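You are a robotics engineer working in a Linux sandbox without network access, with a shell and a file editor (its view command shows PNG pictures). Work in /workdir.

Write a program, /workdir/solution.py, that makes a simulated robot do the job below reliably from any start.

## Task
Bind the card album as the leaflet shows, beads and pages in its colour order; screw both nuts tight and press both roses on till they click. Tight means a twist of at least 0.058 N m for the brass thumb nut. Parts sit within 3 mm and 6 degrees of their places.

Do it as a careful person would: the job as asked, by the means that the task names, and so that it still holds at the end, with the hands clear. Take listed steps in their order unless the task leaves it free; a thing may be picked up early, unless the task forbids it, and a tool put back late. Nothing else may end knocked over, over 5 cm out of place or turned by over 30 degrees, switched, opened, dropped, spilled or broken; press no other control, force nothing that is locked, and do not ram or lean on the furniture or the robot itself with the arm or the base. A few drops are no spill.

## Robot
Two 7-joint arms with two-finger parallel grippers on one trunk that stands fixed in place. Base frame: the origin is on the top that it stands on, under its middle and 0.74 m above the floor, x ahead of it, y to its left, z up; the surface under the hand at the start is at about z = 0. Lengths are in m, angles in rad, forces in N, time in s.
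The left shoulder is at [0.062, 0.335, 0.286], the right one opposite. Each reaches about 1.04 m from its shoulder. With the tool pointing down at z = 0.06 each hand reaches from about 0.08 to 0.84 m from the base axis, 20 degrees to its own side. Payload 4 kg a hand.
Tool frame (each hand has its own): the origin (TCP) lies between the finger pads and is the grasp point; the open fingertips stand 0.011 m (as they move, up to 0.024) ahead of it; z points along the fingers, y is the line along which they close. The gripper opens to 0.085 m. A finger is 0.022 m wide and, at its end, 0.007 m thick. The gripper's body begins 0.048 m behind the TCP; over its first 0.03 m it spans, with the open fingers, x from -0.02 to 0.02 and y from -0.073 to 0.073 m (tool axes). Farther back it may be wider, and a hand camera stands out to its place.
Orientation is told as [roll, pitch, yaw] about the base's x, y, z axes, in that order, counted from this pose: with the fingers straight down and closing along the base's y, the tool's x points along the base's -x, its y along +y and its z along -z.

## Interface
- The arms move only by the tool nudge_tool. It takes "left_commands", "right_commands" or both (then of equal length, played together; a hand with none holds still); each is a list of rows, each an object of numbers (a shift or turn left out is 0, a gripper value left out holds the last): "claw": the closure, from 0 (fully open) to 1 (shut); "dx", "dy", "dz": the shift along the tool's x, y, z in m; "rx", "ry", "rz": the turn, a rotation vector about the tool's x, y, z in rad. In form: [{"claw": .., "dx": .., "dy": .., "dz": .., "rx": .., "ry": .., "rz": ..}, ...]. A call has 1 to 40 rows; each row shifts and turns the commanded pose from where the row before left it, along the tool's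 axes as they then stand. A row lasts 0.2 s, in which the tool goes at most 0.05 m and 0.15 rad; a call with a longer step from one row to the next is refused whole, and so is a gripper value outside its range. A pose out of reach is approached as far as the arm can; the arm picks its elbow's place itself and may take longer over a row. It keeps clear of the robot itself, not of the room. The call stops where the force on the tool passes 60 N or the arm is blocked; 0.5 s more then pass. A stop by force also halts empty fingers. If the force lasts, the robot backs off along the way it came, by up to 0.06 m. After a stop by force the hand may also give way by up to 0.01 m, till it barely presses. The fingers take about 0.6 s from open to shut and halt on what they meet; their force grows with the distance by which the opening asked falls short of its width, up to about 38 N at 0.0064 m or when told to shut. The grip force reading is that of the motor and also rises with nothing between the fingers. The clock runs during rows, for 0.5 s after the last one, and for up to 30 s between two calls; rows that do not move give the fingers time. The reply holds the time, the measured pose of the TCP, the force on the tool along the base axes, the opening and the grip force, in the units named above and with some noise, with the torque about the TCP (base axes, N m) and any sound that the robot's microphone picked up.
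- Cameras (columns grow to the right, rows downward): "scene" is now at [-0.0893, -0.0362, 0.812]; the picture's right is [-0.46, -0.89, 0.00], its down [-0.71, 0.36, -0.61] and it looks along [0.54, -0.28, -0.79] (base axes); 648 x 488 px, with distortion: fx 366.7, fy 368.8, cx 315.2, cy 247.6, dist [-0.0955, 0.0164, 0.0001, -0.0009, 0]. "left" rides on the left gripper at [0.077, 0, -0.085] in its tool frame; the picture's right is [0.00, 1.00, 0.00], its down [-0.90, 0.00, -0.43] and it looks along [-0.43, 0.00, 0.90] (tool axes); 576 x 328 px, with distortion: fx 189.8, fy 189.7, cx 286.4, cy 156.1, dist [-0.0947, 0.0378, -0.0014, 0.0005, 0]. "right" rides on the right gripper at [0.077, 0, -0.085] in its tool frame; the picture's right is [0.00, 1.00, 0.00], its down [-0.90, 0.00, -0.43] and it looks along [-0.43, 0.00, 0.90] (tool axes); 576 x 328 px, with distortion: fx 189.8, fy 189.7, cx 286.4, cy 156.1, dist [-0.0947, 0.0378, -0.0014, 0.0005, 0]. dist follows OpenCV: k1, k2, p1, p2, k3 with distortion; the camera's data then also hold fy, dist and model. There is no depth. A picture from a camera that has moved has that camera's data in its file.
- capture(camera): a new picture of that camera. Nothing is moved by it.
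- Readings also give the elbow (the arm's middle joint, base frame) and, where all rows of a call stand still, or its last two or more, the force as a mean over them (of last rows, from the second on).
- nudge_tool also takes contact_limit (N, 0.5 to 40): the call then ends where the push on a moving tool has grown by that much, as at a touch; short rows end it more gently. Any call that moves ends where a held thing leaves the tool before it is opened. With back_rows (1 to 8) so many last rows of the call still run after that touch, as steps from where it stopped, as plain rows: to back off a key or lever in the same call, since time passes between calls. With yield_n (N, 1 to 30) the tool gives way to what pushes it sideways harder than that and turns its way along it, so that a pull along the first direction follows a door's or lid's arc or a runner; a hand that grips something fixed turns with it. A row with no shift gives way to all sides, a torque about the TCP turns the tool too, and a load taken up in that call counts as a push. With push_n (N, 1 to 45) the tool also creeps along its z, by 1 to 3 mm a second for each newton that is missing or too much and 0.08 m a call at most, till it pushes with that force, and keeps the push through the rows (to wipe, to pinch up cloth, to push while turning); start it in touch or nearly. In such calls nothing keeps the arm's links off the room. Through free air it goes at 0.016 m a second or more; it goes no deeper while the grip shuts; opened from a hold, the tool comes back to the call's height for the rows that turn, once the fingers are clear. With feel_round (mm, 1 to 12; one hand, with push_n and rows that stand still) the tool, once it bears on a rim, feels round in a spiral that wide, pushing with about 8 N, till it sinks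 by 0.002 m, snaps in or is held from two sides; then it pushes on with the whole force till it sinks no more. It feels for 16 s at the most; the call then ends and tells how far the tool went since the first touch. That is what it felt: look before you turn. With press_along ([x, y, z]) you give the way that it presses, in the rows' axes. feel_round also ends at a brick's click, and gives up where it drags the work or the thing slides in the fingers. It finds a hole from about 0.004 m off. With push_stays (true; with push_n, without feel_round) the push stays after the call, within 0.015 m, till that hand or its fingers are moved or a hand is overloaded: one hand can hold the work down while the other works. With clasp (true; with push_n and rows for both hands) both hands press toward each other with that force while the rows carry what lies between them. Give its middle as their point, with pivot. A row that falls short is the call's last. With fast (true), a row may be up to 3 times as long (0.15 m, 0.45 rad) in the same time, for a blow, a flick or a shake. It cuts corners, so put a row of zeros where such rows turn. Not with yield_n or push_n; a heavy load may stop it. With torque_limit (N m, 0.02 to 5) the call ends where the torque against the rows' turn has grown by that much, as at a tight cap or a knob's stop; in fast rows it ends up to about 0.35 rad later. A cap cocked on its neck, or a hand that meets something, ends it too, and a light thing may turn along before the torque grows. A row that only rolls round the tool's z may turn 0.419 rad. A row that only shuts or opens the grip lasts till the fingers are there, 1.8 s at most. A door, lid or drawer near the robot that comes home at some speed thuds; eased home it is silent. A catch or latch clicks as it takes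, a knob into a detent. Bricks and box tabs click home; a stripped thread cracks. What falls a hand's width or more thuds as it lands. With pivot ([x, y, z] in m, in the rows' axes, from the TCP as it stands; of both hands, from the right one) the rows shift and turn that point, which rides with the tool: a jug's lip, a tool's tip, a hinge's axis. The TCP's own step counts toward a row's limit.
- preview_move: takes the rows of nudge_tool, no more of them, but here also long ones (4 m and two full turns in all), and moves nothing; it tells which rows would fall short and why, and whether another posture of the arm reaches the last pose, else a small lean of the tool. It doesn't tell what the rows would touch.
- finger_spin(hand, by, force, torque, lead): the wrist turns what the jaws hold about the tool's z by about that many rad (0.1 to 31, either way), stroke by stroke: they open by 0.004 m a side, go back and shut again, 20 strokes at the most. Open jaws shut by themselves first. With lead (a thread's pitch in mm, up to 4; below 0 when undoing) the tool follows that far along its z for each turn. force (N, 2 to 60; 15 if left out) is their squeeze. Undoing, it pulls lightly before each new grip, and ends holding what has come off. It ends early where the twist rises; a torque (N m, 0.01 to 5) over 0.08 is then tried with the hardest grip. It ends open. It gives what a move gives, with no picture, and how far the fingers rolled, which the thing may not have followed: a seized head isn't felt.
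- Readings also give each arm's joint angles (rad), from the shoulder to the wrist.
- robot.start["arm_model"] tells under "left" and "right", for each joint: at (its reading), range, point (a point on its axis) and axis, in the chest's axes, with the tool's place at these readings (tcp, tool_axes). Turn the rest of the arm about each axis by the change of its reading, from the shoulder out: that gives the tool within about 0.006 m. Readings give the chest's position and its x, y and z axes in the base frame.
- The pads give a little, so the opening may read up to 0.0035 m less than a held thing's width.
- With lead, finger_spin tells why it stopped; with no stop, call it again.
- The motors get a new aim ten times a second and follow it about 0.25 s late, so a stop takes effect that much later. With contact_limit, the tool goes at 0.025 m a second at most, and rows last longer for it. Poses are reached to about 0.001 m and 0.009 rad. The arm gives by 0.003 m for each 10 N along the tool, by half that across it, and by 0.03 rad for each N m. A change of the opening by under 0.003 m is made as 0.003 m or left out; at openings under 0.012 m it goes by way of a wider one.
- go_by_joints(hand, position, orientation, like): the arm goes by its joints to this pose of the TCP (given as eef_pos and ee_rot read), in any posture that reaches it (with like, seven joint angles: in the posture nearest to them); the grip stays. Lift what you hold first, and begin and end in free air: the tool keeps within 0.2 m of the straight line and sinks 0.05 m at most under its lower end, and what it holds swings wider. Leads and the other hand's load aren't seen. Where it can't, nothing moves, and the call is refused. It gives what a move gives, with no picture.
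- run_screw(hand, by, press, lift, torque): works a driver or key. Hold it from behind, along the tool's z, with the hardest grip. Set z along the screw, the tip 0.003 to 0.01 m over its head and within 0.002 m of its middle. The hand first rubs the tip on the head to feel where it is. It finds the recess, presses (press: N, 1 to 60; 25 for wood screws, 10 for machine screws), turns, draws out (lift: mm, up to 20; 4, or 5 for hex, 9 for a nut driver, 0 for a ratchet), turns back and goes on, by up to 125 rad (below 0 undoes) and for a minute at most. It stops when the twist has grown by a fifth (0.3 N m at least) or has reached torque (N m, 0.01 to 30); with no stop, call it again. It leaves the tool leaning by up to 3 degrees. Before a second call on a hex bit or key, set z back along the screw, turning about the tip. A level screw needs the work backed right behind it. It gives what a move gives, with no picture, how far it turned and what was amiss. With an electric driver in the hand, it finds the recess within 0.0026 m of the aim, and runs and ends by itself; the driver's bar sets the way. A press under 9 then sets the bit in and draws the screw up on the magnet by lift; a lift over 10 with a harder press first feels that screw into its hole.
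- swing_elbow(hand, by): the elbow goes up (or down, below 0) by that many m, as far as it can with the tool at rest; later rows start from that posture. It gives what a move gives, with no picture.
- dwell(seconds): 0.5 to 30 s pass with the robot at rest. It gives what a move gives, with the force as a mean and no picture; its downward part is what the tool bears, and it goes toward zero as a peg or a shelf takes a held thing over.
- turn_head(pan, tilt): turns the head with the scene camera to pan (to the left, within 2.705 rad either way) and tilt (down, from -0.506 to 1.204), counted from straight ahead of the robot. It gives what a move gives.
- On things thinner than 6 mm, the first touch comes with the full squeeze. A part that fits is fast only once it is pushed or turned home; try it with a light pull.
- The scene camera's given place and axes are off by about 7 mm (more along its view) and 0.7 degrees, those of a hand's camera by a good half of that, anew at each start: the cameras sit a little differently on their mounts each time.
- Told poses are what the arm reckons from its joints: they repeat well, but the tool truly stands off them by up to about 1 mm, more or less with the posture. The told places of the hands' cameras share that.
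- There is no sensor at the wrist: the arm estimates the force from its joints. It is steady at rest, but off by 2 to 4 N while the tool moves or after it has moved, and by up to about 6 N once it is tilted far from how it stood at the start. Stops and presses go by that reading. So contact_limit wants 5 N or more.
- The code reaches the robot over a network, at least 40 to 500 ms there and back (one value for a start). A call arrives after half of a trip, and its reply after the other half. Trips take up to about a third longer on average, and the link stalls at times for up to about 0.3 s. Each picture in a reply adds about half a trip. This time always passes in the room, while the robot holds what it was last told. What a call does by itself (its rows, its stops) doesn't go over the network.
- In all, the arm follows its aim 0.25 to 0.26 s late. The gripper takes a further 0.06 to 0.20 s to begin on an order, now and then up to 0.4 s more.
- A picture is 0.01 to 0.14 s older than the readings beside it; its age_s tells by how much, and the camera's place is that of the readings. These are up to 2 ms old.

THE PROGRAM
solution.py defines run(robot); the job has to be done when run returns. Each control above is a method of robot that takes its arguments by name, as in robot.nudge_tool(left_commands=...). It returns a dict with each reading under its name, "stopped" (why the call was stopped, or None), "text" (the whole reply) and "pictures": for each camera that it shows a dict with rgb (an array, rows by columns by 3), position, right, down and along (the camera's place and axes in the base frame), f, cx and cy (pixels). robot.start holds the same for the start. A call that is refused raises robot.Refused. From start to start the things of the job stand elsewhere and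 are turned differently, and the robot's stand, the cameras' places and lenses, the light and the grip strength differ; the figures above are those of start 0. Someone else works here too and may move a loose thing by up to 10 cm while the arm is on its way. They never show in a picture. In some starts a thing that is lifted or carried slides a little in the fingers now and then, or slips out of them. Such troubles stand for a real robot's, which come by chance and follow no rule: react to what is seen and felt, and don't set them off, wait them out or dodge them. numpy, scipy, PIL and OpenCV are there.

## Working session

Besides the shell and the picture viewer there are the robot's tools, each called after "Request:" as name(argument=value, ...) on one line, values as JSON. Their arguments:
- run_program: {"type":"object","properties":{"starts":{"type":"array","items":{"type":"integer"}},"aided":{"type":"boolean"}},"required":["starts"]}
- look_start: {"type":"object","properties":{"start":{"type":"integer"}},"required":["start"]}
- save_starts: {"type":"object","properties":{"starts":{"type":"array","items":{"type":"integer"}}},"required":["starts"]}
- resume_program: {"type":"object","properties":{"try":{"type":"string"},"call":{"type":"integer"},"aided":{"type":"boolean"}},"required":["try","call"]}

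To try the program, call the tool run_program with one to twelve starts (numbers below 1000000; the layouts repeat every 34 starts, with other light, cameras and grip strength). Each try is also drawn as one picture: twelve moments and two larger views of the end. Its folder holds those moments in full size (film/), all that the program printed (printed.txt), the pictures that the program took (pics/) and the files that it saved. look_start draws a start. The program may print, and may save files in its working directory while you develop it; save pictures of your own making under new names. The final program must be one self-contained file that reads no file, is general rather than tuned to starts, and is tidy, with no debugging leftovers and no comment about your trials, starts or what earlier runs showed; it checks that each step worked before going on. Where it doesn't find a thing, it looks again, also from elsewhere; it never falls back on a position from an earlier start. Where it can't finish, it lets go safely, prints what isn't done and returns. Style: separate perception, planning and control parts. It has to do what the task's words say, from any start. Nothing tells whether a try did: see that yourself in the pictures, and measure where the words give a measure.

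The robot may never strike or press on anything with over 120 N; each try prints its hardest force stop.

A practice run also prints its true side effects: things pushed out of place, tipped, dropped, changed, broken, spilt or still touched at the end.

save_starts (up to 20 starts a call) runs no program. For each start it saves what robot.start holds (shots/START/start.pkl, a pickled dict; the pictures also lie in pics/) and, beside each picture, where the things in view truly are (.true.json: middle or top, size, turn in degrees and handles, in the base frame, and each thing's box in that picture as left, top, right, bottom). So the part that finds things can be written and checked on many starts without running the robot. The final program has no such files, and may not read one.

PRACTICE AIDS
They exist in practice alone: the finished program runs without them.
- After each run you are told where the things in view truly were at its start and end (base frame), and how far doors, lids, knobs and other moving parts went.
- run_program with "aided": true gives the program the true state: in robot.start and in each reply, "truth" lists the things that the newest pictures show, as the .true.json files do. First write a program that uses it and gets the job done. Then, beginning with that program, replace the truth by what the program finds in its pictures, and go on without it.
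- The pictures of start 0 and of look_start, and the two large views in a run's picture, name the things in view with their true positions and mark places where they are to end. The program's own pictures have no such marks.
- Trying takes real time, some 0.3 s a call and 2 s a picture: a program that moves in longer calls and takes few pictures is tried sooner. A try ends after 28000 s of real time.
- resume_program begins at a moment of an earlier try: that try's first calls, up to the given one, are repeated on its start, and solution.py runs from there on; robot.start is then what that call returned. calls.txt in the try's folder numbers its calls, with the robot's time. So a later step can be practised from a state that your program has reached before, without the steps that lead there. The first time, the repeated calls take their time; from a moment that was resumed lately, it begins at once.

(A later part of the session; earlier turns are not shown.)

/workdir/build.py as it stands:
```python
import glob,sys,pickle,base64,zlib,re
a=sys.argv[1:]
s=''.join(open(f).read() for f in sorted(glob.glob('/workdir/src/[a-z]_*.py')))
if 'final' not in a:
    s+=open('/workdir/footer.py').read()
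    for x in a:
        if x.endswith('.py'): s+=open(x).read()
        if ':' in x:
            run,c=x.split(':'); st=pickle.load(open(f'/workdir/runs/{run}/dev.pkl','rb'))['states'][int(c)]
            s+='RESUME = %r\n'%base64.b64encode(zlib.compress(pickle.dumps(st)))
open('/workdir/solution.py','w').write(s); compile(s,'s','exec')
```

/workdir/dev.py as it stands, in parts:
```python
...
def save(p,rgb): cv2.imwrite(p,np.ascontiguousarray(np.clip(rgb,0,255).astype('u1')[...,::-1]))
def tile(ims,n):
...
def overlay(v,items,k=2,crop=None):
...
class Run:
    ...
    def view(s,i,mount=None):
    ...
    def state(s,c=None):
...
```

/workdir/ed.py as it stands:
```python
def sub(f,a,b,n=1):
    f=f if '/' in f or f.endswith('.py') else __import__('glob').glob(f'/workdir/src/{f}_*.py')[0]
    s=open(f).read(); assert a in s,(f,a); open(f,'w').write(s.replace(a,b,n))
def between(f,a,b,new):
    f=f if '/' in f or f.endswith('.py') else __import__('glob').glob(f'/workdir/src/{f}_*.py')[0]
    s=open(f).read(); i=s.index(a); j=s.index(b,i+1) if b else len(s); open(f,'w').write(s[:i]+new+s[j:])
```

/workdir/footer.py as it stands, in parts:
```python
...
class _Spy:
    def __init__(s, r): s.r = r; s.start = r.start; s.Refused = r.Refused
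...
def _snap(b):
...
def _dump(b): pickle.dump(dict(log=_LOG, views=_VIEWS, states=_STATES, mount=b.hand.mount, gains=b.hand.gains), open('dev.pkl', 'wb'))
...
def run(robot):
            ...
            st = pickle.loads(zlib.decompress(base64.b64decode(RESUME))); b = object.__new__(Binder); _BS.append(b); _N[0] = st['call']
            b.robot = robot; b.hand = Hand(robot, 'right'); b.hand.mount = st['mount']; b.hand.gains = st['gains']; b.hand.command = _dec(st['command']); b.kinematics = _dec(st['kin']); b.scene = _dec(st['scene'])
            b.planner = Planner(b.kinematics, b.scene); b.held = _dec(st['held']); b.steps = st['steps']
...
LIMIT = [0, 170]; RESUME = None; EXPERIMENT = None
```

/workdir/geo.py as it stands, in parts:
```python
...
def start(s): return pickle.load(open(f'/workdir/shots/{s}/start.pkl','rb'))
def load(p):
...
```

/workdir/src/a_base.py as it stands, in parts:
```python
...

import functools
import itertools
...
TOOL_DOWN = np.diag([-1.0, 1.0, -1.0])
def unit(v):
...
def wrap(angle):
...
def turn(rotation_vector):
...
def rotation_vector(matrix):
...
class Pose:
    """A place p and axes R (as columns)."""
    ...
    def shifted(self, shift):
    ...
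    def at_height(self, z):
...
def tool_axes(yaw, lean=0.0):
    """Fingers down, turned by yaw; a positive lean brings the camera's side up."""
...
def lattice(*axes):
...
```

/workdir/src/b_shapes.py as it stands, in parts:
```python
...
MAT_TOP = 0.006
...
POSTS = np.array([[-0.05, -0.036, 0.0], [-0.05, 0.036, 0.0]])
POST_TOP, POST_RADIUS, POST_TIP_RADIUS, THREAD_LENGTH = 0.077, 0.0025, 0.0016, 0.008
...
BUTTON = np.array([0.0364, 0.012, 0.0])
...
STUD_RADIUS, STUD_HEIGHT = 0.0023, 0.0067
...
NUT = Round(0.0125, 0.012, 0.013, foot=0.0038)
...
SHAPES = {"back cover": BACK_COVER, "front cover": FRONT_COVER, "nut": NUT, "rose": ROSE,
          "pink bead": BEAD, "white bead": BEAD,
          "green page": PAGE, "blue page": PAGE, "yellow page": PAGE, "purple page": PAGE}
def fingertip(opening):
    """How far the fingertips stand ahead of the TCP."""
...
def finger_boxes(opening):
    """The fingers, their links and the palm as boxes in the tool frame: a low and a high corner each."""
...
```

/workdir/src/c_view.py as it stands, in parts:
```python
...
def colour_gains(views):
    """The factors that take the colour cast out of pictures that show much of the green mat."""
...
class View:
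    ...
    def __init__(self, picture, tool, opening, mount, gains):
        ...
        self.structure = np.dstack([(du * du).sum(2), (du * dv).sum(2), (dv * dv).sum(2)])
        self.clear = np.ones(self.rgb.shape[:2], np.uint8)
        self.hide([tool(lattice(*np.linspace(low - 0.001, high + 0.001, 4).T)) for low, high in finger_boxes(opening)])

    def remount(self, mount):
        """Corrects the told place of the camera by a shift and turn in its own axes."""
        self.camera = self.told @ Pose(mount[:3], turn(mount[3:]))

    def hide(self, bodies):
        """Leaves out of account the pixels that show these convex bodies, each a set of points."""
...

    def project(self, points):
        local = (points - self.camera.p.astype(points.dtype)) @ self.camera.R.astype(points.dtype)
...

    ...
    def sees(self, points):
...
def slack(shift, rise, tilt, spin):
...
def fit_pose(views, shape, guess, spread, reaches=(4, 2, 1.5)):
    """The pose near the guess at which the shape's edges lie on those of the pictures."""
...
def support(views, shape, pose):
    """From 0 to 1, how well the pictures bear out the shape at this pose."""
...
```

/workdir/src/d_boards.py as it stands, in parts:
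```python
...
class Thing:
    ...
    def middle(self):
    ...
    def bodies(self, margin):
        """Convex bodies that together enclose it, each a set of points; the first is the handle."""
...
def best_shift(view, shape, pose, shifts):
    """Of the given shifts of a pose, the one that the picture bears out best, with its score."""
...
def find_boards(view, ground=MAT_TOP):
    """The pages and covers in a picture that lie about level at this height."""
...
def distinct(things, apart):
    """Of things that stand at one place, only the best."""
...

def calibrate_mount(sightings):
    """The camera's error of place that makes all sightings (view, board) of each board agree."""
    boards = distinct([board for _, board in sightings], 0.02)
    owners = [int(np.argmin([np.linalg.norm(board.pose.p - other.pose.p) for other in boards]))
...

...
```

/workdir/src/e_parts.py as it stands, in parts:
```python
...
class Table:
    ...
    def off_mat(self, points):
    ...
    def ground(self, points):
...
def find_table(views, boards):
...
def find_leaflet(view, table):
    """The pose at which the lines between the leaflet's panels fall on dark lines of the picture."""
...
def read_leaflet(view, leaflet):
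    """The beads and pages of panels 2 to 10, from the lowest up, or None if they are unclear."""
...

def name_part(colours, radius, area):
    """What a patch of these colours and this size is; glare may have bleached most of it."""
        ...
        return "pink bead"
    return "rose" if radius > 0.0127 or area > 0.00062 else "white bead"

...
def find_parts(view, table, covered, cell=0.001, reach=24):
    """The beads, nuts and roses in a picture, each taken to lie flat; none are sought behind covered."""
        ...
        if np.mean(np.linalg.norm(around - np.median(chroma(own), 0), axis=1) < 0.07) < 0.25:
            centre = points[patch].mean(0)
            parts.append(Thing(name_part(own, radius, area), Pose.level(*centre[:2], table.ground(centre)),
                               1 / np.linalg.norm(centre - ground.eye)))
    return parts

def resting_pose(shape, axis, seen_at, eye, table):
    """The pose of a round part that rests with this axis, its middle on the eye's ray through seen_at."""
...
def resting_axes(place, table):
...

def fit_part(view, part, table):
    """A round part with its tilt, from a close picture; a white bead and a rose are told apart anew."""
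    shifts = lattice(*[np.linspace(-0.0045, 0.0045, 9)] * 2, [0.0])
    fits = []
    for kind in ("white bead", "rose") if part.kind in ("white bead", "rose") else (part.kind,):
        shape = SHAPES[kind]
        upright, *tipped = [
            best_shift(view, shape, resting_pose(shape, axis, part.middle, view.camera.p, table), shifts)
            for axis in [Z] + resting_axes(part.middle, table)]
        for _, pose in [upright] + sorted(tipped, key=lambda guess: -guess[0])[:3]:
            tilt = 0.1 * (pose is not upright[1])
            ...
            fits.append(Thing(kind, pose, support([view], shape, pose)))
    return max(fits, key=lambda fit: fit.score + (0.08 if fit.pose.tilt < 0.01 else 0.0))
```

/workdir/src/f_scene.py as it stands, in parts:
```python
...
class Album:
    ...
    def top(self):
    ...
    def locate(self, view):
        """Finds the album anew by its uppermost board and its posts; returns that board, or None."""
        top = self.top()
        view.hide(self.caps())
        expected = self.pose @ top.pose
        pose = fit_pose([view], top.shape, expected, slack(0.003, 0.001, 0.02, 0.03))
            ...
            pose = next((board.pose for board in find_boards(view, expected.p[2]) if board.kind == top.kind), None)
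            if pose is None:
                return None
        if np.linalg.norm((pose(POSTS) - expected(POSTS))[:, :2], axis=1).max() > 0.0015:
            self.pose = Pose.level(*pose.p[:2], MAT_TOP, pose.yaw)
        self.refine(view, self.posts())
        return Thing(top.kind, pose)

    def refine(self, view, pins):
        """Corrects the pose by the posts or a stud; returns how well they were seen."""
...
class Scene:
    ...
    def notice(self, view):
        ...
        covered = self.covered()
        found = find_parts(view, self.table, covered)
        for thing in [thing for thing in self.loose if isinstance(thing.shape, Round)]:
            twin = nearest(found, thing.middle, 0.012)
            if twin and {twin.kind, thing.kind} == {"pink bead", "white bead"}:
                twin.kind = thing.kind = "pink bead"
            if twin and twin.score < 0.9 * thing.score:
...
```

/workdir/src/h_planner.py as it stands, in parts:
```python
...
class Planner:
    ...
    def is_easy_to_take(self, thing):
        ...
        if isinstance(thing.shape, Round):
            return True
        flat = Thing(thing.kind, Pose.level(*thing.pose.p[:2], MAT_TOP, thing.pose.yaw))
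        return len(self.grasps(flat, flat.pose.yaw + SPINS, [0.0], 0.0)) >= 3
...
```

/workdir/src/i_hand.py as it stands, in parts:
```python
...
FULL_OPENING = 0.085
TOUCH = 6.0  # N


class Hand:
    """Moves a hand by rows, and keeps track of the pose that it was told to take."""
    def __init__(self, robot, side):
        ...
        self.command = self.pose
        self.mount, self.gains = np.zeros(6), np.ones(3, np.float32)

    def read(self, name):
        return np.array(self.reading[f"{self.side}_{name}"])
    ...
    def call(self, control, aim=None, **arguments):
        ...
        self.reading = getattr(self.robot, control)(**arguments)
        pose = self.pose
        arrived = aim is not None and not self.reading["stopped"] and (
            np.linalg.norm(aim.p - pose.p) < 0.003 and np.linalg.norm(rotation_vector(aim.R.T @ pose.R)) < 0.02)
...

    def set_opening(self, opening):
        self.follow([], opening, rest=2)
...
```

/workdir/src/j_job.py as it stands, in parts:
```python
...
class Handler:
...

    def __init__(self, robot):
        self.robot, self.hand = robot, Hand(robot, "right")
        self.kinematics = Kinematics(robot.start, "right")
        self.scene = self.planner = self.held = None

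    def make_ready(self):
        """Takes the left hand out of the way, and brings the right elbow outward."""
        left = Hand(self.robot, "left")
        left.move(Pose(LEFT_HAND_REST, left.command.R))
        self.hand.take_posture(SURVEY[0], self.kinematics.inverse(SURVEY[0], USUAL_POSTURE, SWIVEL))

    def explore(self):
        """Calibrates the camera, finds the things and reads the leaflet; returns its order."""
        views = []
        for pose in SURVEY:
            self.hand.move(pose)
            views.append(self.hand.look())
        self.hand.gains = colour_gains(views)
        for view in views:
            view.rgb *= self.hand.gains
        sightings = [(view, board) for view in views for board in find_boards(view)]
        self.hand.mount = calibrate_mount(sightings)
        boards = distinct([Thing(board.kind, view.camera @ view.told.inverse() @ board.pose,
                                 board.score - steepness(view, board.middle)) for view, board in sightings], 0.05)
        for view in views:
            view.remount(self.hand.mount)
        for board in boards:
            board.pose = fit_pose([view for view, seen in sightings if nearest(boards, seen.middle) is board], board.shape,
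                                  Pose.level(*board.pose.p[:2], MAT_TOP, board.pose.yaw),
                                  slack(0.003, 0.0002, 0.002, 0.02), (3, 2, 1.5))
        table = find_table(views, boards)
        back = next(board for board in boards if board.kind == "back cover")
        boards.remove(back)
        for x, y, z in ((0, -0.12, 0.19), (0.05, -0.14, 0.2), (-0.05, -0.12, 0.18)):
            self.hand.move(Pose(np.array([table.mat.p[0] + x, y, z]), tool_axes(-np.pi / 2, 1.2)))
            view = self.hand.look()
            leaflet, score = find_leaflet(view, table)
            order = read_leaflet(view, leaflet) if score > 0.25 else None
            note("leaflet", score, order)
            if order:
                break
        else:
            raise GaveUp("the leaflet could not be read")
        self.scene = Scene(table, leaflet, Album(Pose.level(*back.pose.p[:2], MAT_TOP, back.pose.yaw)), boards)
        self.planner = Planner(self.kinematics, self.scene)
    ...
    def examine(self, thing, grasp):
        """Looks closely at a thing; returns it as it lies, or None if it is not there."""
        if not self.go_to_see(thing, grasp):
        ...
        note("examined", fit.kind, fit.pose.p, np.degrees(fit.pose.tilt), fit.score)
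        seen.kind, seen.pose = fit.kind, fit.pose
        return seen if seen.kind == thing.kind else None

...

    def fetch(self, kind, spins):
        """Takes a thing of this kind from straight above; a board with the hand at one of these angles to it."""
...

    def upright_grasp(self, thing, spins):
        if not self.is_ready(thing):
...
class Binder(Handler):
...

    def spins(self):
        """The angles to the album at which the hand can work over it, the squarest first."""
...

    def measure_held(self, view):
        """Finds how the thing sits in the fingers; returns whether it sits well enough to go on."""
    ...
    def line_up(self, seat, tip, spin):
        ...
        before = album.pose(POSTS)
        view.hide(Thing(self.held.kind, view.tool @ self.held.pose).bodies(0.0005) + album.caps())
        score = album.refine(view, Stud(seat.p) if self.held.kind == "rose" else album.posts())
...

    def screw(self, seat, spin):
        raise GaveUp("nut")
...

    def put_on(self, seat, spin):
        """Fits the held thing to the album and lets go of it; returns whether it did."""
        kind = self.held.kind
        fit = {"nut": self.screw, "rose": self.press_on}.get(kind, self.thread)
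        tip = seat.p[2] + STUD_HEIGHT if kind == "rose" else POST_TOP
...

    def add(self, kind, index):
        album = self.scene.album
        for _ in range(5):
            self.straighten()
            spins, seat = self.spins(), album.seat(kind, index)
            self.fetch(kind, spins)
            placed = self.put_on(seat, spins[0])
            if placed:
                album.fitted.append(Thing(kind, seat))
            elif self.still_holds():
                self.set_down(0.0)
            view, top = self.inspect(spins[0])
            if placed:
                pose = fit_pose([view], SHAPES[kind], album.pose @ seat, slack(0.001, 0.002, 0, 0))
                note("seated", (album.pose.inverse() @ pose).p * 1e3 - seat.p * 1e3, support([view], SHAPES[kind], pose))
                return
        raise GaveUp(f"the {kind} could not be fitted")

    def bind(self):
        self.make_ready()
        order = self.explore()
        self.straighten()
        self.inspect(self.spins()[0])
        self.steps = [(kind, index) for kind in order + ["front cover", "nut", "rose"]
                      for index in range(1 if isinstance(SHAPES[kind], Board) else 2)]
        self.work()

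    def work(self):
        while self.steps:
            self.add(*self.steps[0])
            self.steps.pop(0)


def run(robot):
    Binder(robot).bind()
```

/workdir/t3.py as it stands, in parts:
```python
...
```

View /workdir/v/a.png

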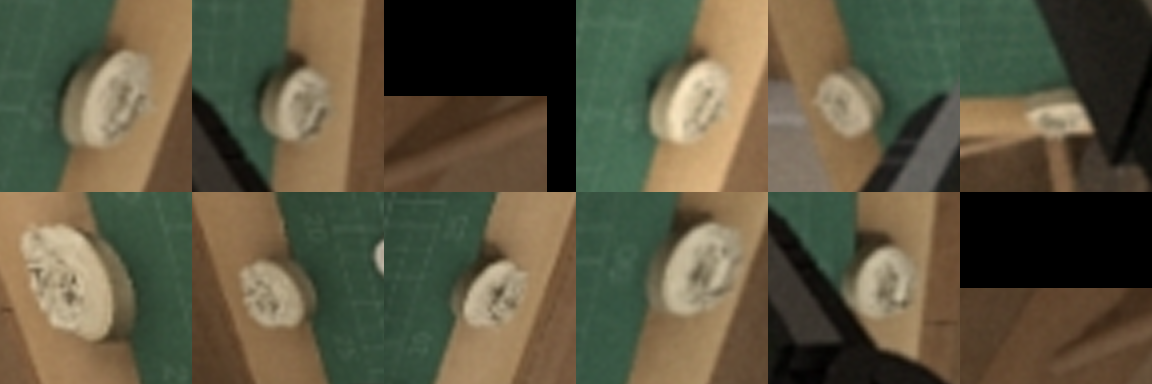

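```bash
cd /workdir; cat > t1.py <<'E'
from dev import *
ims=[]
for n in ('014_start209','015_start13','016_start14','008_start113'):
    sc=dec(pickle.load(open(f'v/{n}.pkl','rb'))); r=Run(n); s=int(n.split('start')[1])%34
    T=[t['centre'] for f in glob.glob(f'shots/{s}/pics/*.true.json') for t in json.load(open(f))['things'] if 'bead' in t['name']]
    w=max([t for t in sc.loose if t.kind=='white bead'],key=lambda t:np.linalg.norm(np.array(T)[:,:2]-t.middle[:2],axis=1).min())
    if n[:3]=='008': b,_=__import__('replay').explored(n); r.mount=b.hand.mount; r.gains=b.hand.gains
    vs=sorted([r.view(i) for i in range(r.n if n[:3]!='008' else 7)],key=lambda v:np.linalg.norm(v.camera.p-w.middle)+1-v.sees(w.middle[None])[0]+(steepness(v,w.middle)>.95))[:3]
    for v in vs:
        f=fit_part(v,w,sc.table); print(n,f.kind,f.pose.p,np.degrees(f.pose.tilt),f.score,steepness(v,w.middle)); ims.append(overlay(v,[(f.shape,f.pose)],4,(v.project(w.middle[None])[0],24)))
    w.kind,w.pose=f.kind,f.pose; P=Planner(r.state()['kin'],sc); g=P.grasps(w,YAWS,LEANS,0); print(len(g),[(np.degrees(lean_and_yaw(a.R)[1]).round(),np.degrees(l).round()) for a,l in g[:4]])
save('v/a.png',tile(ims,6))
E
python t1.py
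```

```text
014_start209 white bead [ 0.7335 -0.372   0.007 ] 51.42788601975009 0.6520414567723612 0.8008624234182086
014_start209 rose [ 0.7337 -0.3828  0.0035] 15.366468810548014 0.7727942243576571 0.5599176431080488
014_start209 white bead [ 0.7333 -0.3723  0.007 ] 48.280966224540705 0.6397073229510845 0.9120982294281359
127 [(np.float64(100.0), np.float64(0.0)), (np.float64(90.0), np.float64(0.0)), (np.float64(-80.0), np.float64(0.0)), (np.float64(-90.0), np.float64(0.0))]
015_start13 white bead [ 0.6847 -0.372   0.007 ] 55.085426105343714 0.736477924887127 0.6470606537258493
015_start13 white bead [ 0.6849 -0.3722  0.007 ] 54.360912525813106 0.7144251633849488 0.668998894808789
015_start13 white bead [ 0.6829 -0.3722  0.007 ] 50.95359814740797 0.7239873151926302 0.7141759401486707
147 [(np.float64(90.0), np.float64(0.0)), (np.float64(80.0), np.float64(0.0)), (np.float64(100.0), np.float64(0.0)), (np.float64(-90.0), np.float64(0.0))]
016_start14 white bead [ 0.4457 -0.3812  0.006 ] 45.11894559448793 0.5801460154967929 0.7964906392891138
016_start14 rose [ 0.4492 -0.3873 -0.    ] 0.0 0.5912997995030376 0.6468579938998501
016_start14 white bead [ 0.45   -0.3738  0.006 ] 42.28037072282509 0.6334657099623257 0.8802812286203568
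156 [(np.float64(90.0), np.float64(0.0)), (np.float64(90.0), np.float64(-10.0)), (np.float64(-90.0), np.float64(10.0)), (np.float64(-90.0), np.float64(0.0))]
008_start113 rose [ 0.7201 -0.3891 -0.    ] 0.0 0.6859698223201652 0.6425761693076388
008_start113 rose [ 0.7182 -0.3908  0.0135] 88.41606632235676 0.6748694606153738 0.6756696902934489
008_start113 white bead [ 0.72  -0.385  0.   ] 0.0 0.0 0.765614999185651
12 [(np.float64(90.0), np.float64(-30.0)), (np.float64(-90.0), np.float64(30.0)), (np.float64(90.0), np.float64(-20.0)), (np.float64(-90.0), np.float64(20.0))]
```

View /workdir/v/a.png

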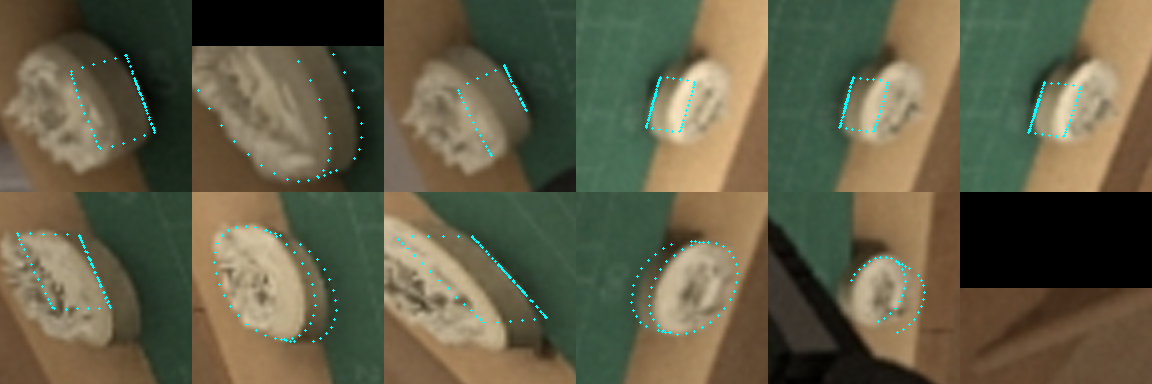

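```bash
cd /workdir; cat > t2.py <<'E'
from ed import *
sub('e','''            centre = points[patch].mean(0)
            parts.append(Thing(name_part(own, radius, area),''','''            centre = points[patch].mean(0)
            width = np.ptp(points[patch] @ unit(np.cross(centre - ground.eye, Z))) + cell
            note("part", centre, radius, area, width)
            parts.append(Thing(name_part(own, radius, area),''')
E
python t2.py; cat > t1.py <<'E'
from dev import *
import dev
rec=[]
dev.note=lambda *w: rec.append(w)
out=[]
for f in sorted(glob.glob('v/01*_start*.pkl')):
    n=f[2:-4]; sc=dec(pickle.load(open(f,'rb'))); r=Run(n); s=int(n.split('start')[1])%34
    T=np.array([t['centre'] for f in glob.glob(f'shots/{s}/pics/*.true.json') for t in json.load(open(f))['things'] if 'bead' in t['name']])
    cov=sc.covered()
    for i in list(range(7))+list(range(8,min(r.n,40),3)):
        v=r.view(i)
        if r.d['views'][i]['opening']<.08: continue
        rec.clear(); P=find_parts(v,sc.table,cov)
        for p,w in zip(P,rec):
            if p.kind in('white bead','rose') and nearest([t for t in sc.loose if t.kind in('white bead','rose')],p.middle,.012):
                isb=np.linalg.norm(T[:,:2]-p.middle[:2],axis=1).min()<.012
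                out.append((isb,p.kind=='white bead',sc.table.off_mat(p.middle)>-.008,w[2]*1e3,w[3]*1e6,w[4]*1e3,steepness(v,p.middle),s,i))
o=np.array(out,float); np.save('v/w.npy',o)
for isb in (1,0):
    for edge in (0,1):
        q=o[(o[:,0]==isb)&(o[:,2]==edge)]; print('bead' if isb else 'rose','edge' if edge else 'mat',len(q),'called bead',q[:,1].mean().round(2),'width',np.percentile(q[:,5],[0,2,10,50,90,98,100]).round(1))
print(o[(o[:,0]==0)&(o[:,5]<24)].round(1)); print(o[(o[:,0]==1)&(o[:,5]>21.5)].round(1))
E
time python t1.py
```

```text
bead mat 410 called bead 1.0 width [12.3 19.6 20.1 21.1 22.3 23.4 24.2]
bead edge 47 called bead 1.0 width [12.9 13.  15.  19.1 21.8 24.4 25. ]
rose mat 159 called bead 0.01 width [29.6 29.8 30.8 31.9 33.3 34.5 35. ]
rose edge 18 called bead 0.61 width [24.  24.4 25.7 27.8 30.  30.7 30.9]
[]
[[ 1.   1.   0.  ...  0.8 30.   0. ]
 [ 1.   1.   0.  ...  0.7 30.   1. ]
 [ 1.   1.   0.  ...  0.9 30.   3. ]
 ...
 [ 1.   1.   0.  ...  0.7  9.   6. ]
 [ 1.   1.   0.  ...  0.7  9.   6. ]
 [ 1.   1.   0.  ...  0.8  9.   8. ]]
real	0m29.197s
user	0m29.739s
sys	0m0.771s
```

```bash
cd /workdir; cat > t1.py <<'E'
from dev import *
for n in ('016_start0','016_start7','016_start1'):
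  for l in Run(n).log:
    if 'twist' in l[3].get('text','') or 'heard' in l[3].get('text',''): print({a:b for a,b in l[3].items() if not a.startswith(('left','right','chest','head ','text','truth'))})
E
python t1.py
```

```text
{'stopped': 'the twist at the wrist rose to the torque asked for', 't': 277.7, 'fingers rolled': 3.316, 'strokes': 4}
{'stopped': 'the twist at the wrist rose to the torque asked for', 't': 293.3, 'heard': 'thud', 'fingers rolled': 15.132, 'strokes': 8}
{'stopped': 'stopped in row 10 (right hand): it sank and bears again, or is held from two sides; the commanded pose is now the measured one', 't': 79.5, 'the right tool went since the first touch': [-0.0041, 0.0031, -0.006], 'heard': 'snap', 'stopped in row 10 (right hand)': 'it sank and bears again, or is held from two sides; the commanded pose is now the measured one'}
{'stopped': 'stopped in row 10 (right hand): it sank and bears again, or is held from two sides; the commanded pose is now the measured one', 't': 109.0, 'the right tool went since the first touch': [-0.0049, -0.0014, -0.0059], 'heard': 'snap', 'stopped in row 10 (right hand)': 'it sank and bears again, or is held from two sides; the commanded pose is now the measured one'}
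```

```bash
cd /workdir; cat > t2.py <<'E'
from ed import *
# perception: naming by width
sub('e','''            note("part", centre, radius, area, width)
            parts.append(Thing(name_part(own, radius, area),''','''            parts.append(Thing(name_part(own, radius, width),''')
sub('e','def name_part(colours, radius, area):','def name_part(colours, radius, width):')
sub('e','return "rose" if radius > 0.0127 or area > 0.00062 else "white bead"','return "rose" if width > 0.0245 else "white bead"')
between('e','def fit_part(view, part, table):','    return max(fits','''def fit_part(view, part, table):
    """A round part with its tilt, from a close picture."""
    shape, shifts = part.shape, lattice(*[np.linspace(-0.0045, 0.0045, 9)] * 2, [0.0])
    upright, *tipped = [best_shift(view, shape, resting_pose(shape, axis, part.middle, view.camera.p, table), shifts)
                        for axis in [Z] + resting_axes(part.middle, table)]
    fits = []
    for _, pose in [upright] + sorted(tipped, key=lambda guess: -guess[0])[:3]:
        pose = fit_pose([view], shape, pose, slack(0.003, 0.0003, 0.1 * (pose is not upright[1]), 0), (2.5, 1.5))
        fits.append(Thing(part.kind, pose, support([view], shape, pose)))
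''')
E
cat ed.py; python t2.py; sed -n '/^def fit_part/,$p' src/e_parts.py
```

```text
def sub(f,a,b,n=1):
    f=f if '/' in f or f.endswith('.py') else __import__('glob').glob(f'/workdir/src/{f}_*.py')[0]
    s=open(f).read(); assert a in s,(f,a); open(f,'w').write(s.replace(a,b,n))
def between(f,a,b,new):
    f=f if '/' in f or f.endswith('.py') else __import__('glob').glob(f'/workdir/src/{f}_*.py')[0]
    s=open(f).read(); i=s.index(a); j=s.index(b,i+1) if b else len(s); open(f,'w').write(s[:i]+new+s[j:])
def fit_part(view, part, table):
    """A round part with its tilt, from a close picture."""
    shape, shifts = part.shape, lattice(*[np.linspace(-0.0045, 0.0045, 9)] * 2, [0.0])
    upright, *tipped = [best_shift(view, shape, resting_pose(shape, axis, part.middle, view.camera.p, table), shifts)
                        for axis in [Z] + resting_axes(part.middle, table)]
    fits = []
    for _, pose in [upright] + sorted(tipped, key=lambda guess: -guess[0])[:3]:
        pose = fit_pose([view], shape, pose, slack(0.003, 0.0003, 0.1 * (pose is not upright[1]), 0), (2.5, 1.5))
        fits.append(Thing(part.kind, pose, support([view], shape, pose)))
    return max(fits, key=lambda fit: fit.score + (0.08 if fit.pose.tilt < 0.01 else 0.0))
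```

```bash
cd /workdir; cat > t2.py <<'E'
from ed import *
sub('a','import functools','import copy\nimport functools')
between('c','        self.clear = np.ones(','    def remount','''        self.clear = np.ones(self.rgb.shape[:2], np.uint8)
        self.clear = self.without([tool(lattice(*np.linspace(low - 0.001, high + 0.001, 4).T))
                                   for low, high in finger_boxes(opening)]).clear

''')
between('c','    def hide(self, bodies):','    def project','''    def without(self, bodies):
        """This view less the pixels that show these convex bodies, each a set of points."""
        view = copy.copy(self)
        view.clear = self.clear.copy()
        for points in bodies:
            pixels = np.clip(self.project(points), -3000, 3000)
            cv2.fillConvexPoly(view.clear, cv2.convexHull(np.round(pixels).astype(np.int32)), 0)
        return view

''')
sub('f','''        top = self.top()
        view.hide(self.caps())
''','''        top, view = self.top(), view.without(self.caps())
''')
sub('f','''    def refine(self, view, pins):''','''    def is_seated(self, view, thing, rise=0.003):
        """Whether the picture shows a fitted thing at its place, or at most so much higher."""
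        place = self.pose @ thing.pose
        tilt = 0.02 * isinstance(thing.shape, Board)
        pose = fit_pose([view], thing.shape, place, slack(0.001, 0.002, tilt, tilt))
        error = place.inverse() @ pose
        note("seated", thing.kind, error.p * 1e3, rotation_vector(error.R) * 1e3, support([view], thing.shape, pose))
        return (support([view], thing.shape, pose) > 0.45 and np.linalg.norm(error.p[:2]) < 0.003
                and error.p[2] < rise and np.linalg.norm(rotation_vector(error.R)) < 0.1)

    def refine(self, view, pins):''')
sub('f','''        """Finds the album anew by its uppermost board and its posts; returns that board, or None."""''','''        """Finds the album anew by its uppermost board and its posts; returns whether it did."""''')
sub('f','''            if pose is None:
                return None
''','''            if pose is None:
                return False
''')
sub('f','        return Thing(top.kind, pose)\n','        return True\n')
# hand
sub('i','''        self.mount, self.gains = np.zeros(6), np.ones(3, np.float32)
''','''        self.mount, self.gains = np.zeros(6), np.ones(3, np.float32)
        self.heard = ""
''')
sub('i','''        pose = self.pose
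        arrived''','''        self.heard += f" {self.reading.get('heard', '')}"
        pose = self.pose
        arrived''')
sub('i','''    def set_opening(''','''    def twist(self, angle):
        """Screws the nut between the jaws on by this angle at most; returns whether it has come tight."""
        stopped = self.call("finger_spin", hand=self.side, by=angle, force=15, torque=NUT_TORQUE, lead=NUT_PITCH)
        note("twist", angle, self.reading["fingers rolled"], self.reading["strokes"], stopped, self.heard.strip(), self.pose.p * 1e3)
        return "twist" in (stopped or "")

    def set_opening(''')
sub('i','''TOUCH = 6.0  # N
''','''TOUCH = 6.0  # N
NUT_TORQUE = 0.08  # N m; 0.058 counts as tight
NUT_PITCH = 1.0  # mm
''')
# job
sub('j','''        table = find_table(views, boards)
        back = next(board for board in boards if board.kind == "back cover")
        boards.remove(back)
        for x, y, z in ((0, -0.12, 0.19), (0.05, -0.14, 0.2), (-0.05, -0.12, 0.18)):
            self.hand.move(Pose(np.array([table.mat.p[0] + x, y, z]), tool_axes(-np.pi / 2, 1.2)))
            view = self.hand.look()
            leaflet, score = find_leaflet(view, table)
            order = read_leaflet(view, leaflet) if score > 0.25 else None
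            note("leaflet", score, order)
            if order:
                break
        else:
            raise GaveUp("the leaflet could not be read")
        self.scene''','''        back = next(board for board in boards if board.kind == "back cover")
        boards.remove(back)
        leaflet, order = self.read_order(table)
        self.scene''')
between('j','    def explore(self):','        back = next(board','''    def survey(self, shift):
        """Pictures of the whole mat, free of their colour cast."""
        views = []
        for pose in SURVEY:
            self.hand.move(pose.shifted(shift))
            views.append(self.hand.look())
        gains = colour_gains(views)
        self.hand.gains *= gains
        for view in views:
            view.rgb *= gains
        return views

    def read_order(self, table):
        """Faces the leaflet; returns its pose and the order of its beads and pages."""
        for x, y, z in ((0, -0.12, 0.19), (0.05, -0.14, 0.2), (-0.05, -0.12, 0.18), (0, -0.09, 0.19)):
            self.hand.move(Pose(np.array([table.mat.p[0] + x, y, z]), tool_axes(-np.pi / 2, 1.2)))
            view = self.hand.look()
            leaflet, score = find_leaflet(view, table)
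            order = read_leaflet(view, leaflet) if score > 0.25 else None
            note("leaflet", score, order)
            if order:
                return leaflet, order
        raise GaveUp("the leaflet could not be read")

    def explore(self):
        """Calibrates the camera, finds the things and reads the leaflet; returns its order."""
        for shift in (np.zeros(3), 0.03 * Y, -0.04 * Y):
            views = self.survey(shift)
            self.hand.mount, boards = calibrate(views)
            table = find_table(views, boards)
            if table and any(board.kind == "back cover" for board in boards):
                break
        else:
            raise GaveUp("the back cover could not be found on the mat")
''')
between('d','def calibrate_mount(sightings):','    boards = distinct([board for _, board','''def calibrate(views):
    """Corrects the camera's place in pictures of the mat; returns the correction and the boards."""
    sightings = [(view, board) for view in views for board in find_boards(view)]
    if not sightings:
        return np.zeros(6), []
    seen_from = [view.camera.inverse() @ board.pose for view, board in sightings]
    mount = calibrate_mount(sightings)
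    for view in views:
        view.remount(mount)
    boards = distinct([Thing(board.kind, view.camera @ pose, board.score - steepness(view, board.middle))
                       for (view, board), pose in zip(sightings, seen_from)], 0.05)
    for board in boards:
        board.pose = fit_pose([view for view, seen in sightings if nearest(boards, seen.middle) is board], board.shape,
                              Pose.level(*board.pose.p[:2], MAT_TOP, board.pose.yaw),
                              slack(0.003, 0.0002, 0.002, 0.02), (3, 2, 1.5))
    return mount, boards


def calibrate_mount(sightings):
    """The camera's error of place that makes all sightings (view, board) of each board agree."""
''')
sub('j','''        """Looks closely at a thing; returns it as it lies, or None if it is not there."""''','''        """Looks closely at a thing; returns what lies there and how, or None."""''')
sub('j','''        seen.kind, seen.pose = fit.kind, fit.pose
        return seen if seen.kind == thing.kind else None''','''        seen.pose = fit.pose
        return seen''')
between('j','    def fetch(self, kind, spins):','    def upright_grasp','''    def choose(self, kind, tried, misnamed):
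        """The thing to try next, or None; if misnamed, a small part of any name will do."""
        small = isinstance(SHAPES[kind], Round)
        tries = {thing: sum(np.linalg.norm(thing.middle - place) < 0.02 for place in tried) + (thing.kind != kind)
                 for thing in self.scene.loose
                 if thing.kind == kind or misnamed and small and isinstance(thing.shape, Round)}

        def cost(thing):
            return (np.linalg.norm(thing.middle - self.scene.album.pose.p) + 0.2 * (not self.is_ready(thing))
                    + 10 * self.scene.table.off_mat(thing.middle).clip(0) + tries[thing])

        return min((thing for thing in tries if tries[thing] < 2), key=cost, default=None)

    def fetch(self, kind, spins):
        """Takes a thing of this kind from straight above; a board with the hand at one of these angles to it."""
        for searches in range(4):
            if searches:
                self.search()
            tried = []
            while len(tried) < 8 and (thing := self.choose(kind, tried, searches > 0)):
                self.straighten()
                tried.append(thing.middle)
                thing = self.examine(thing, self.upright_grasp(thing, spins) or self.first_grasp(thing)[0])
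                if thing and thing.kind == kind:
                    grasp = self.upright_grasp(thing, spins)
                    if grasp is None:
                        self.bring_near(thing)
                    elif self.take(thing, grasp):
                        return
        raise GaveUp(f"no {kind} could be taken")

''')
between('j','    def spins(self):','    def measure_held','''    def __init__(self, robot):
        super().__init__(robot)
        self.steps = None

    def spins(self):
        """The angles to the album at which the hand can work over it, the squarest first."""
        album = self.scene.album
        spins = [spin for spin in SPINS if all(
            self.route(Pose(album.pose(place + 0.05 * Z), tool_axes(album.pose.yaw + spin + more)))
            for place, more in ((POSTS[0], 0.08), (POSTS[1], -0.08)))]
        if not spins:
            raise GaveUp("the album lies out of reach")
        return spins

    def inspect(self, spin):
        """Looks at the album from over its button, and from higher if it has moved; returns the picture."""
        album = self.scene.album
        for height in (TRAVEL_HEIGHT, TRAVEL_HEIGHT, 0.26, TRAVEL_HEIGHT, 0.3, TRAVEL_HEIGHT):
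            before = album.pose
            over = Pose(before(BUTTON), tool_axes(before.yaw + spin)).at_height(height)
            if self.travel(over, FULL_OPENING):
                view = self.hand.look()
                found = album.locate(view)
                note("album", found, (album.pose.p - before.p) * 1e3, np.degrees(wrap(album.pose.yaw - before.yaw)),
                     support([view], album.posts(), album.pose))
                if found and height == TRAVEL_HEIGHT and np.linalg.norm(album.pose.p - before.p) < 0.01:
                    return view
        raise GaveUp(f"the {album.top().kind} is not where it belongs")

''')
sub('j','''        view.hide(Thing(self.held.kind, view.tool @ self.held.pose).bodies(0.0005) + album.caps())''','''        view = view.without(Thing(self.held.kind, view.tool @ self.held.pose).bodies(0.0005) + album.caps())''')
between('j','    def screw(self, seat, spin):','    def put_on','''    def start_nut(self, seat, spin):
        """Sets the held nut on its post and gives it its first turns; returns whether it went on."""
        hand, tip = self.hand, self.over_seat(seat, POST_TOP, spin).p[2]
        hand.lower_gently(tip - 0.007, 5.0)
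        if hand.pose.p[2] > tip - 0.0025:
            hand.circle_down(tip, tip - 0.0035)
        note("nut touch", (hand.pose.p[2] - tip) * 1e3)
        if hand.pose.p[2] > tip - 0.0025:
            return False
        hand.twist(17.0)
        return True

    def tighten(self, nut):
        """Screws a started nut down till it is tight, with a look at the album between the turns."""
        album, hand = self.scene.album, self.hand
        for angle in (11.0,) + (3.0,) * 7:
            self.straighten()
            spin = self.spins()[0]
            grip = Pose(album.pose(nut.pose(Z * (0.0055 + fingertip(2 * NUT.radius)))), tool_axes(album.pose.yaw + spin))
            if self.travel(grip.shifted(0.015 * Z), jaw_opening(NUT)):
                hand.lower_gently(grip.p[2])
                tight = hand.pose.p[2] < grip.p[2] + 0.003 and hand.twist(angle)
                hand.rise(TRAVEL_HEIGHT)
                if album.is_seated(self.inspect(spin), nut) and tight:
                    return
        raise GaveUp("a nut could not be screwed tight")

    def press_on(self, seat, spin):
        """Presses the held rose onto its stud; returns whether it clicked."""
        hand, home = self.hand, self.over_seat(seat, seat.p[2], spin).p[2]

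        def clicked():
            note("rose", (hand.pose.p - self.over_seat(seat, seat.p[2], spin).p) * 1e3, hand.read("wrist_force"), hand.heard.strip(), hand.reading["stopped"])
            return "snap" in hand.heard or "click" in hand.heard

        def on_stud():
            return hand.pose.p[2] < home + STUD_HEIGHT / 2

        hand.heard = ""
        hand.lower_gently(home - 0.002, 5.0)
        if not clicked() and not on_stud():
            hand.follow([], rest=10, push_n=30, feel_round=3)
            hand.follow([], rest=4, push_n=2)
            hand.command = hand.pose
        for force in (15, 28, 40):
            if not clicked() and on_stud():
                hand.lower_gently(home - 0.018, force)
        return clicked()

''')
sub('j','"nut": self.screw,','"nut": self.start_nut,')
between('j','    def add(self, kind, index):',None,'''    def add(self, kind, index):
        """Fetches the first or second thing of a kind, puts it on and sees that it is there."""
        album = self.scene.album
        for _ in range(5):
            self.straighten()
            spins, thing = self.spins(), Thing(kind, album.seat(kind, index))
            self.fetch(kind, spins)
            if self.put_on(thing.pose, spins[0]):
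                album.fitted.append(thing)
                if album.is_seated(self.inspect(spins[0]), thing, 0.007 if kind == "nut" else 0.003):
                    return self.tighten(thing) if kind == "nut" else None
                album.fitted.pop()
                self.search()
            elif self.still_holds():
                self.set_down(0.0)
            self.inspect(spins[0])
        raise GaveUp(f"the {kind} could not be fitted")

    def bind(self):
        self.make_ready()
        order = self.explore()
        self.steps = [(kind, index) for kind in order + ["front cover", "nut", "rose"]
                      for index in range(1 if isinstance(SHAPES[kind], Board) else 2)]
        self.straighten()
        self.inspect(self.spins()[0])
        self.work()

    def work(self):
        while self.steps:
            self.add(*self.steps[0])
            self.steps.pop(0)

    def stand_clear(self):
        """Sets down what the hand may still hold, and lifts it well clear."""
        if self.held:
            try:
                self.set_down(0.0)
            except GaveUp:
                pass
        if self.held:
            self.hand.lower_gently(MAT_TOP)
            self.release()
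        self.hand.rise(max(self.hand.pose.p[2], 0.22))


def run(robot):
    binder = Binder(robot)
    try:
        binder.bind()
    except (GaveUp, robot.Refused) as reason:
        left = ", ".join(kind for kind, _ in binder.steps) if binder.steps else "the whole album"
        print(f"Not finished, as {reason}. Not done: {left}.")
    else:
        print("The album is bound: both nuts came tight and both roses clicked.")
    binder.stand_clear()
''')
E
python t2.py; cat > exp8.py <<'E'
LIMIT[1]=520
def _gauge(b,nut):
    h=b.hand; al=b.scene.album; spin=b.spins()[0]
    grip=Pose(al.pose(nut.pose(Z*(0.0055+fingertip(2*NUT.radius)))),tool_axes(al.pose.yaw+spin)); b.travel(grip.shifted(.015*Z),jaw_opening(NUT)); h.move(grip)
    for shut in (0,1):
        h.follow([grip@Pose(np.zeros(3),turn(Z*-.1)),grip,grip]); T=[]
        if shut: h.set_opening(.0225)
        T.append(h.read('wrist_torque')[2])
        for a in (.02,.04,.07,.1,.14,.2,.28):
            h.follow([grip@Pose(np.zeros(3),turn(Z*a))],rest=0); T.append(h.read('wrist_torque')[2])
        note('GAUGE',shut,np.array(T),h.read('wrist_force'),h.heard.strip()); h.set_opening(.037); T=h.read('wrist_torque')[2]; note('  open',T)
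        if not shut: h.move(grip)
    h.rise(TRAVEL_HEIGHT); b.inspect(spin)
def EXPERIMENT(b):
    global NUT_TORQUE
    k=int(round(b.robot.start['right_eef_pos'][0]*1e4)); NUT_TORQUE=(.08,.08,.1,.13)[k%4]; note('TORQUE',NUT_TORQUE)
    try: b.bind(); note('DONE')
    except GaveUp as e: note('GAVEUP',e); return
    LIMIT[0]=_T[0]; _snap(b); _dump(b)
    _gauge(b,[t for t in b.scene.album.fitted if t.kind=='nut'][k//4%2]); b.stand_clear()
E
sed -i "s/b.hand.command = _dec(st\['command'\]);/b.hand.command = _dec(st['command']);/" footer.py; python build.py exp8.py; python t3.py 014_start209 015_start13 016_start14 008_start113 014_start207; python --version; grep -n "hide(\|\.screw" src/*.py
```

```text
014_start209 L5 want pink 6 got 6 5 2 1 5
015_start13 L13 want pink 6 got 6 4 2 2 5
016_start14 L14 want pink 6 got 6 4 2 2 5
008_start113 L11 want pink 6 got 6 4 2 2 5
014_start207 L3 want pink 6 got 6 4 2 2 5
Python 3.13.15
```

```bash
cd /workdir; cat > t2.py <<'E'
from ed import *
sub('j','''            hand.follow([], rest=4, push_n=2)
            hand.command = hand.pose
''','')
sub('f','''        found = find_parts(view, self.table, covered)
''','''        found = find_parts(view, self.table, covered)
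        for thing in found:
            if thing.kind == "white bead" and self.album.top().kind == "front cover":
                thing.kind = "rose"  # no beads are left by then
''')
E
python t2.py; cat > mock.py <<'E'
from dev import *
import dev
class Mock:
    class Refused(Exception): pass
    def __init__(s,b): s.b=b; s.pose=b.hand.pose; s.j=b.hand.joints; s.w=.085; s.start=dict(b.hand.reading); s.n=0; s.floor=None
    def rd(s,**k):
        s.n+=1; return dict(right_eef_pos=s.pose.p,right_ee_rot=Rotation.from_matrix(s.pose.R@TOOL_DOWN).as_euler('xyz'),right_gripper_width=s.w,right_wrist_force=[0,0,0],right_wrist_torque=[0,0,0],**{'right_joint angles':s.j},**{'stopped':None,**k})
    def nudge_tool(s,right_commands,**o):
        for r in right_commands:
            s.pose=s.pose@Pose(np.array([r['dx'],r['dy'],r['dz']]),turn([r['rx'],r['ry'],r['rz']])); j=s.b.kinematics.inverse(s.pose,s.j); s.j=s.j if j is None else j
            if 'claw' in r: s.w=max(.085*(1-r['claw']),.025)
        return s.rd(**({'heard':'snap'} if o.get('contact_limit',0)>20 else {}))
    def go_by_joints(s,position,orientation,like,hand): s.j=np.array(like); s.pose=s.b.kinematics.forward(s.j)[0]; return s.rd()
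    def finger_spin(s,by,**k): s.w=.037; return s.rd(**{'fingers rolled':by,'strokes':1,'stopped':'the twist rose' if by<5 else None})
    def capture(s,camera):
        w=s.b.run.d['views'][97]; c=s.pose@Pose(*w['tool']).inverse()@Pose(*w['told']); R=c.R
        return dict(pictures=dict(right=dict(rgb=cv2.imdecode(w['png'],1),f=w['focal'][0],fy=w['focal'][1],cx=w['middle'][0],cy=w['middle'][1],dist=w['dist'],position=c.p,right=R[:,0],down=R[:,1],along=R[:,2])))
if __name__=='__main__':
    r=Run('014_start209'); ks=sorted(r.d['states']); b=binder('014_start209',ks[-2]); print(b.steps); m=b.hand.robot=b.robot=Mock(b)
    dev.note=lambda *w: print(*w) if w[0] in('twist','rose','GAUGE','nut touch') else None
    def wrap_(cls,name,val):
        f=getattr(cls,name)
        def g(*a,**k): f(*a,**k); return val
        setattr(cls,name,g)
    wrap_(Album,'is_seated',True); Album.locate=lambda s,v:(v.without(s.caps()),True)[1]; Album.refine=lambda *a:1; Binder.measure_held=lambda *a:True
    Scene.notice=lambda *a:None; Scene.notice_boards=lambda *a,**k:None; dev.fit_part=lambda v,t,tb:t; dev.fit_pose=lambda v,s,g,*a:g; dev.support=lambda *a:1.
    [setattr(t,'kind','rose') for t in b.scene.loose if t.kind=='white bead']
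    b.work(); print('done',m.n); LIMIT=[0,0]; src=open('exp8.py').read(); dev.LIMIT=LIMIT; exec(src,dev.__dict__); dev._gauge(b,b.scene.album.fitted[-3]); b.stand_clear(); print(m.pose.p)
E
python mock.py; python build.py exp8.py
```

```text
[('nut', 0), ('nut', 1), ('rose', 0), ('rose', 1)]
nut touch -6.999899344113741
twist 17.0 17.0 1 None  [ 510.8421 -186.7375  101.2705]
twist 11.0 11.0 1 None  [ 510.5988 -186.6468  103.1282]
twist 3.0 3.0 1 the twist rose  [ 510.5988 -186.6468  103.1282]
nut touch -7.000000000000006
twist 17.0 17.0 1 None  [ 509.6465 -114.6531  101.5282]
twist 11.0 11.0 1 None  [ 509.6465 -114.6531  103.1282]
twist 3.0 3.0 1 the twist rose  [ 509.6465 -114.6531  103.1282]
rose [-0. -0. -2.] [0 0 0]  None
rose [-0. -0. -2.] [0 0 0]  None
rose [ -0.  -0. -18.] [0 0 0]  None
rose [ -0.  -0. -18.] [0 0 0]  None
rose [ -0.  -0. -18.] [0 0 0]  None
rose [-0. -0. -2.] [0 0 0]  None
rose [-0. -0. -2.] [0 0 0]  None
rose [ -0.  -0. -18.] [0 0 0]  None
rose [ -0.  -0. -18.] [0 0 0]  None
rose [ -0.  -0. -18.] [0 0 0]  None
rose [-0. -0. -2.] [0 0 0]  None
rose [-0. -0. -2.] [0 0 0]  None
rose [ -0.  -0. -18.] [0 0 0]  None
rose [ -0.  -0. -18.] [0 0 0]  None
rose [ -0.  -0. -18.] [0 0 0]  None
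rose [-0. -0. -2.] [0 0 0]  None
rose [-0. -0. -2.] [0 0 0]  None
rose [ -0.  -0. -18.] [0 0 0]  None
rose [ -0.  -0. -18.] [0 0 0]  None
rose [ -0.  -0. -18.] [0 0 0]  None
rose [-0. -0. -2.] [0 0 0]  None
rose [-0. -0. -2.] [0 0 0]  None
rose [ -0.  -0. -18.] [0 0 0]  None
rose [ -0.  -0. -18.] [0 0 0]  None
rose [ -0.  -0. -18.] [0 0 0]  None
rose [-0. -0. -2.] [0 0 0]  None
rose [-0. -0. -2.] [0 0 0]  None
rose [ -0.  -0. -18.] [0 0 0]  None
rose [ -0.  -0. -18.] [0 0 0]  None
rose [ -0.  -0. -18.] [0 0 0]  None
rose [-0. -0. -2.] [0 0 0]  None
rose [-0. -0. -2.] [0 0 0]  None
rose [ -0.  -0. -18.] [0 0 0]  None
rose [ -0.  -0. -18.] [0 0 0]  None
rose [ -0.  -0. -18.] [0 0 0]  None
rose [-0. -0. -2.] [0 0 0]  None
rose [-0. -0. -2.] [0 0 0]  None
rose [ -0.  -0. -18.] [0 0 0]  None
rose [ -0.  -0. -18.] [0 0 0]  None
rose [ -0.  -0. -18.] [0 0 0]  None
rose [-0. -0. -2.] [0 0 0]  None
rose [-0. -0. -2.] [0 0 0]  None
rose [ -0.  -0. -18.] [0 0 0]  None
rose [ -0.  -0. -18.] [0 0 0]  None
rose [ -0.  -0. -18.] [0 0 0]  None
rose [-0. -0. -2.] [0 0 0]  None
rose [-0. -0. -2.] [0 0 0]  None
rose [ -0.  -0. -18.] [0 0 0]  None
rose [ -0.  -0. -18.] [0 0 0]  None
rose [ -0.  -0. -18.] [0 0 0]  None
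rose [-0. -0. -2.] [0 0 0]  None
rose [-0. -0. -2.] [0 0 0]  None
rose [ -0.  -0. -18.] [0 0 0]  None
rose [ -0.  -0. -18.] [0 0 0]  None
rose [ -0.  -0. -18.] [0 0 0]  None
rose [-0. -0. -2.] [0 0 0]  None
rose [-0. -0. -2.] [0 0 0]  None
rose [ -0.  -0. -18.] [0 0 0]  None
rose [ -0.  -0. -18.] [0 0 0]  None
rose [ -0.  -0. -18.] [0 0 0]  None
rose [-0. -0. -2.] [0 0 0]  None
rose [-0. -0. -2.] [0 0 0]  None
rose [ -0.  -0. -18.] [0 0 0]  None
rose [ -0.  -0. -18.] [0 0 0]  None
rose [ -0.  -0. -18.] [0 0 0]  None
rose [-0. -0. -2.] [0 0 0]  None
rose [-0. -0. -2.] [0 0 0]  None
rose [ -0.  -0. -18.] [0 0 0]  None
rose [ -0.  -0. -18.] [0 0 0]  None
rose [ -0.  -0. -18.] [0 0 0]  None
rose [-0. -0. -2.] [0 0 0]  None
rose [-0. -0. -2.] [0 0 0]  None
rose [ -0.  -0. -18.] [0 0 0]  None
rose [ -0.  -0. -18.] [0 0 0]  None
rose [ -0.  -0. -18.] [0 0 0]  NoneTraceback (most recent call last):
  File "/workdir/mock.py", line 28, in <module>
    b.work(); print('done',m.n); LIMIT=[0,0]; src=open('exp8.py').read(); dev.LIMIT=LIMIT; exec(src,dev.__dict__); dev._gauge(b,b.scene.album.fitted[-3]); b.stand_clear(); print(m.pose.p)
    ~~~~~~^^
  File "/workdir/src/j_job.py", line 487, in work
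    self.add(*self.steps[0])
    ~~~~~~~~^^^^^^^^^^^^^^^^
  File "/workdir/src/j_job.py", line 474, in add
    raise GaveUp(f"the {kind} could not be fitted")
dev.GaveUp: the rose could not be fitted
```

```bash
cd /workdir; sed -i "s/'contact_limit',0)>20/'contact_limit',0)>10/" mock.py; python mock.py | tail -8 | cut -c1-120; python build.py exp8.py
```

```text
twist 17.0 17.0 1 None  [ 509.6465 -114.6531  101.5282]
twist 11.0 11.0 1 None  [ 509.6465 -114.6531  103.1282]
twist 3.0 3.0 1 the twist rose  [ 509.6465 -114.6531  103.1282]
rose [-0. -0. -2.] [0 0 0]  None
rose [-0. -0. -2.] [0 0 0]  None
rose [ -0.  -0. -18.] [0 0 0] snap None
rose [ -0.  -0. -18.] [0 0 0] snap None
rose [ -0.  -0. -18.] [0 0 0] snap None
Traceback (most recent call last):
  File "/workdir/mock.py", line 28, in <module>
    b.work(); print('done',m.n); LIMIT=[0,0]; src=open('exp8.py').read(); dev.LIMIT=LIMIT; exec(src,dev.__dict__); dev._gauge(b,b.scene.album.fitted[-3]); b.stand_clear(); print(m.pose.p)
    ~~~~~~^^
  File "/workdir/src/j_job.py", line 487, in work
    self.add(*self.steps[0])
    ~~~~~~~~^^^^^^^^^^^^^^^^
  File "/workdir/src/j_job.py", line 464, in add
    self.fetch(kind, spins)
    ~~~~~~~~~~^^^^^^^^^^^^^
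  File "/workdir/src/j_job.py", line 280, in fetch
    raise GaveUp(f"no {kind} could be taken")
dev.GaveUp: no rose could be taken
```

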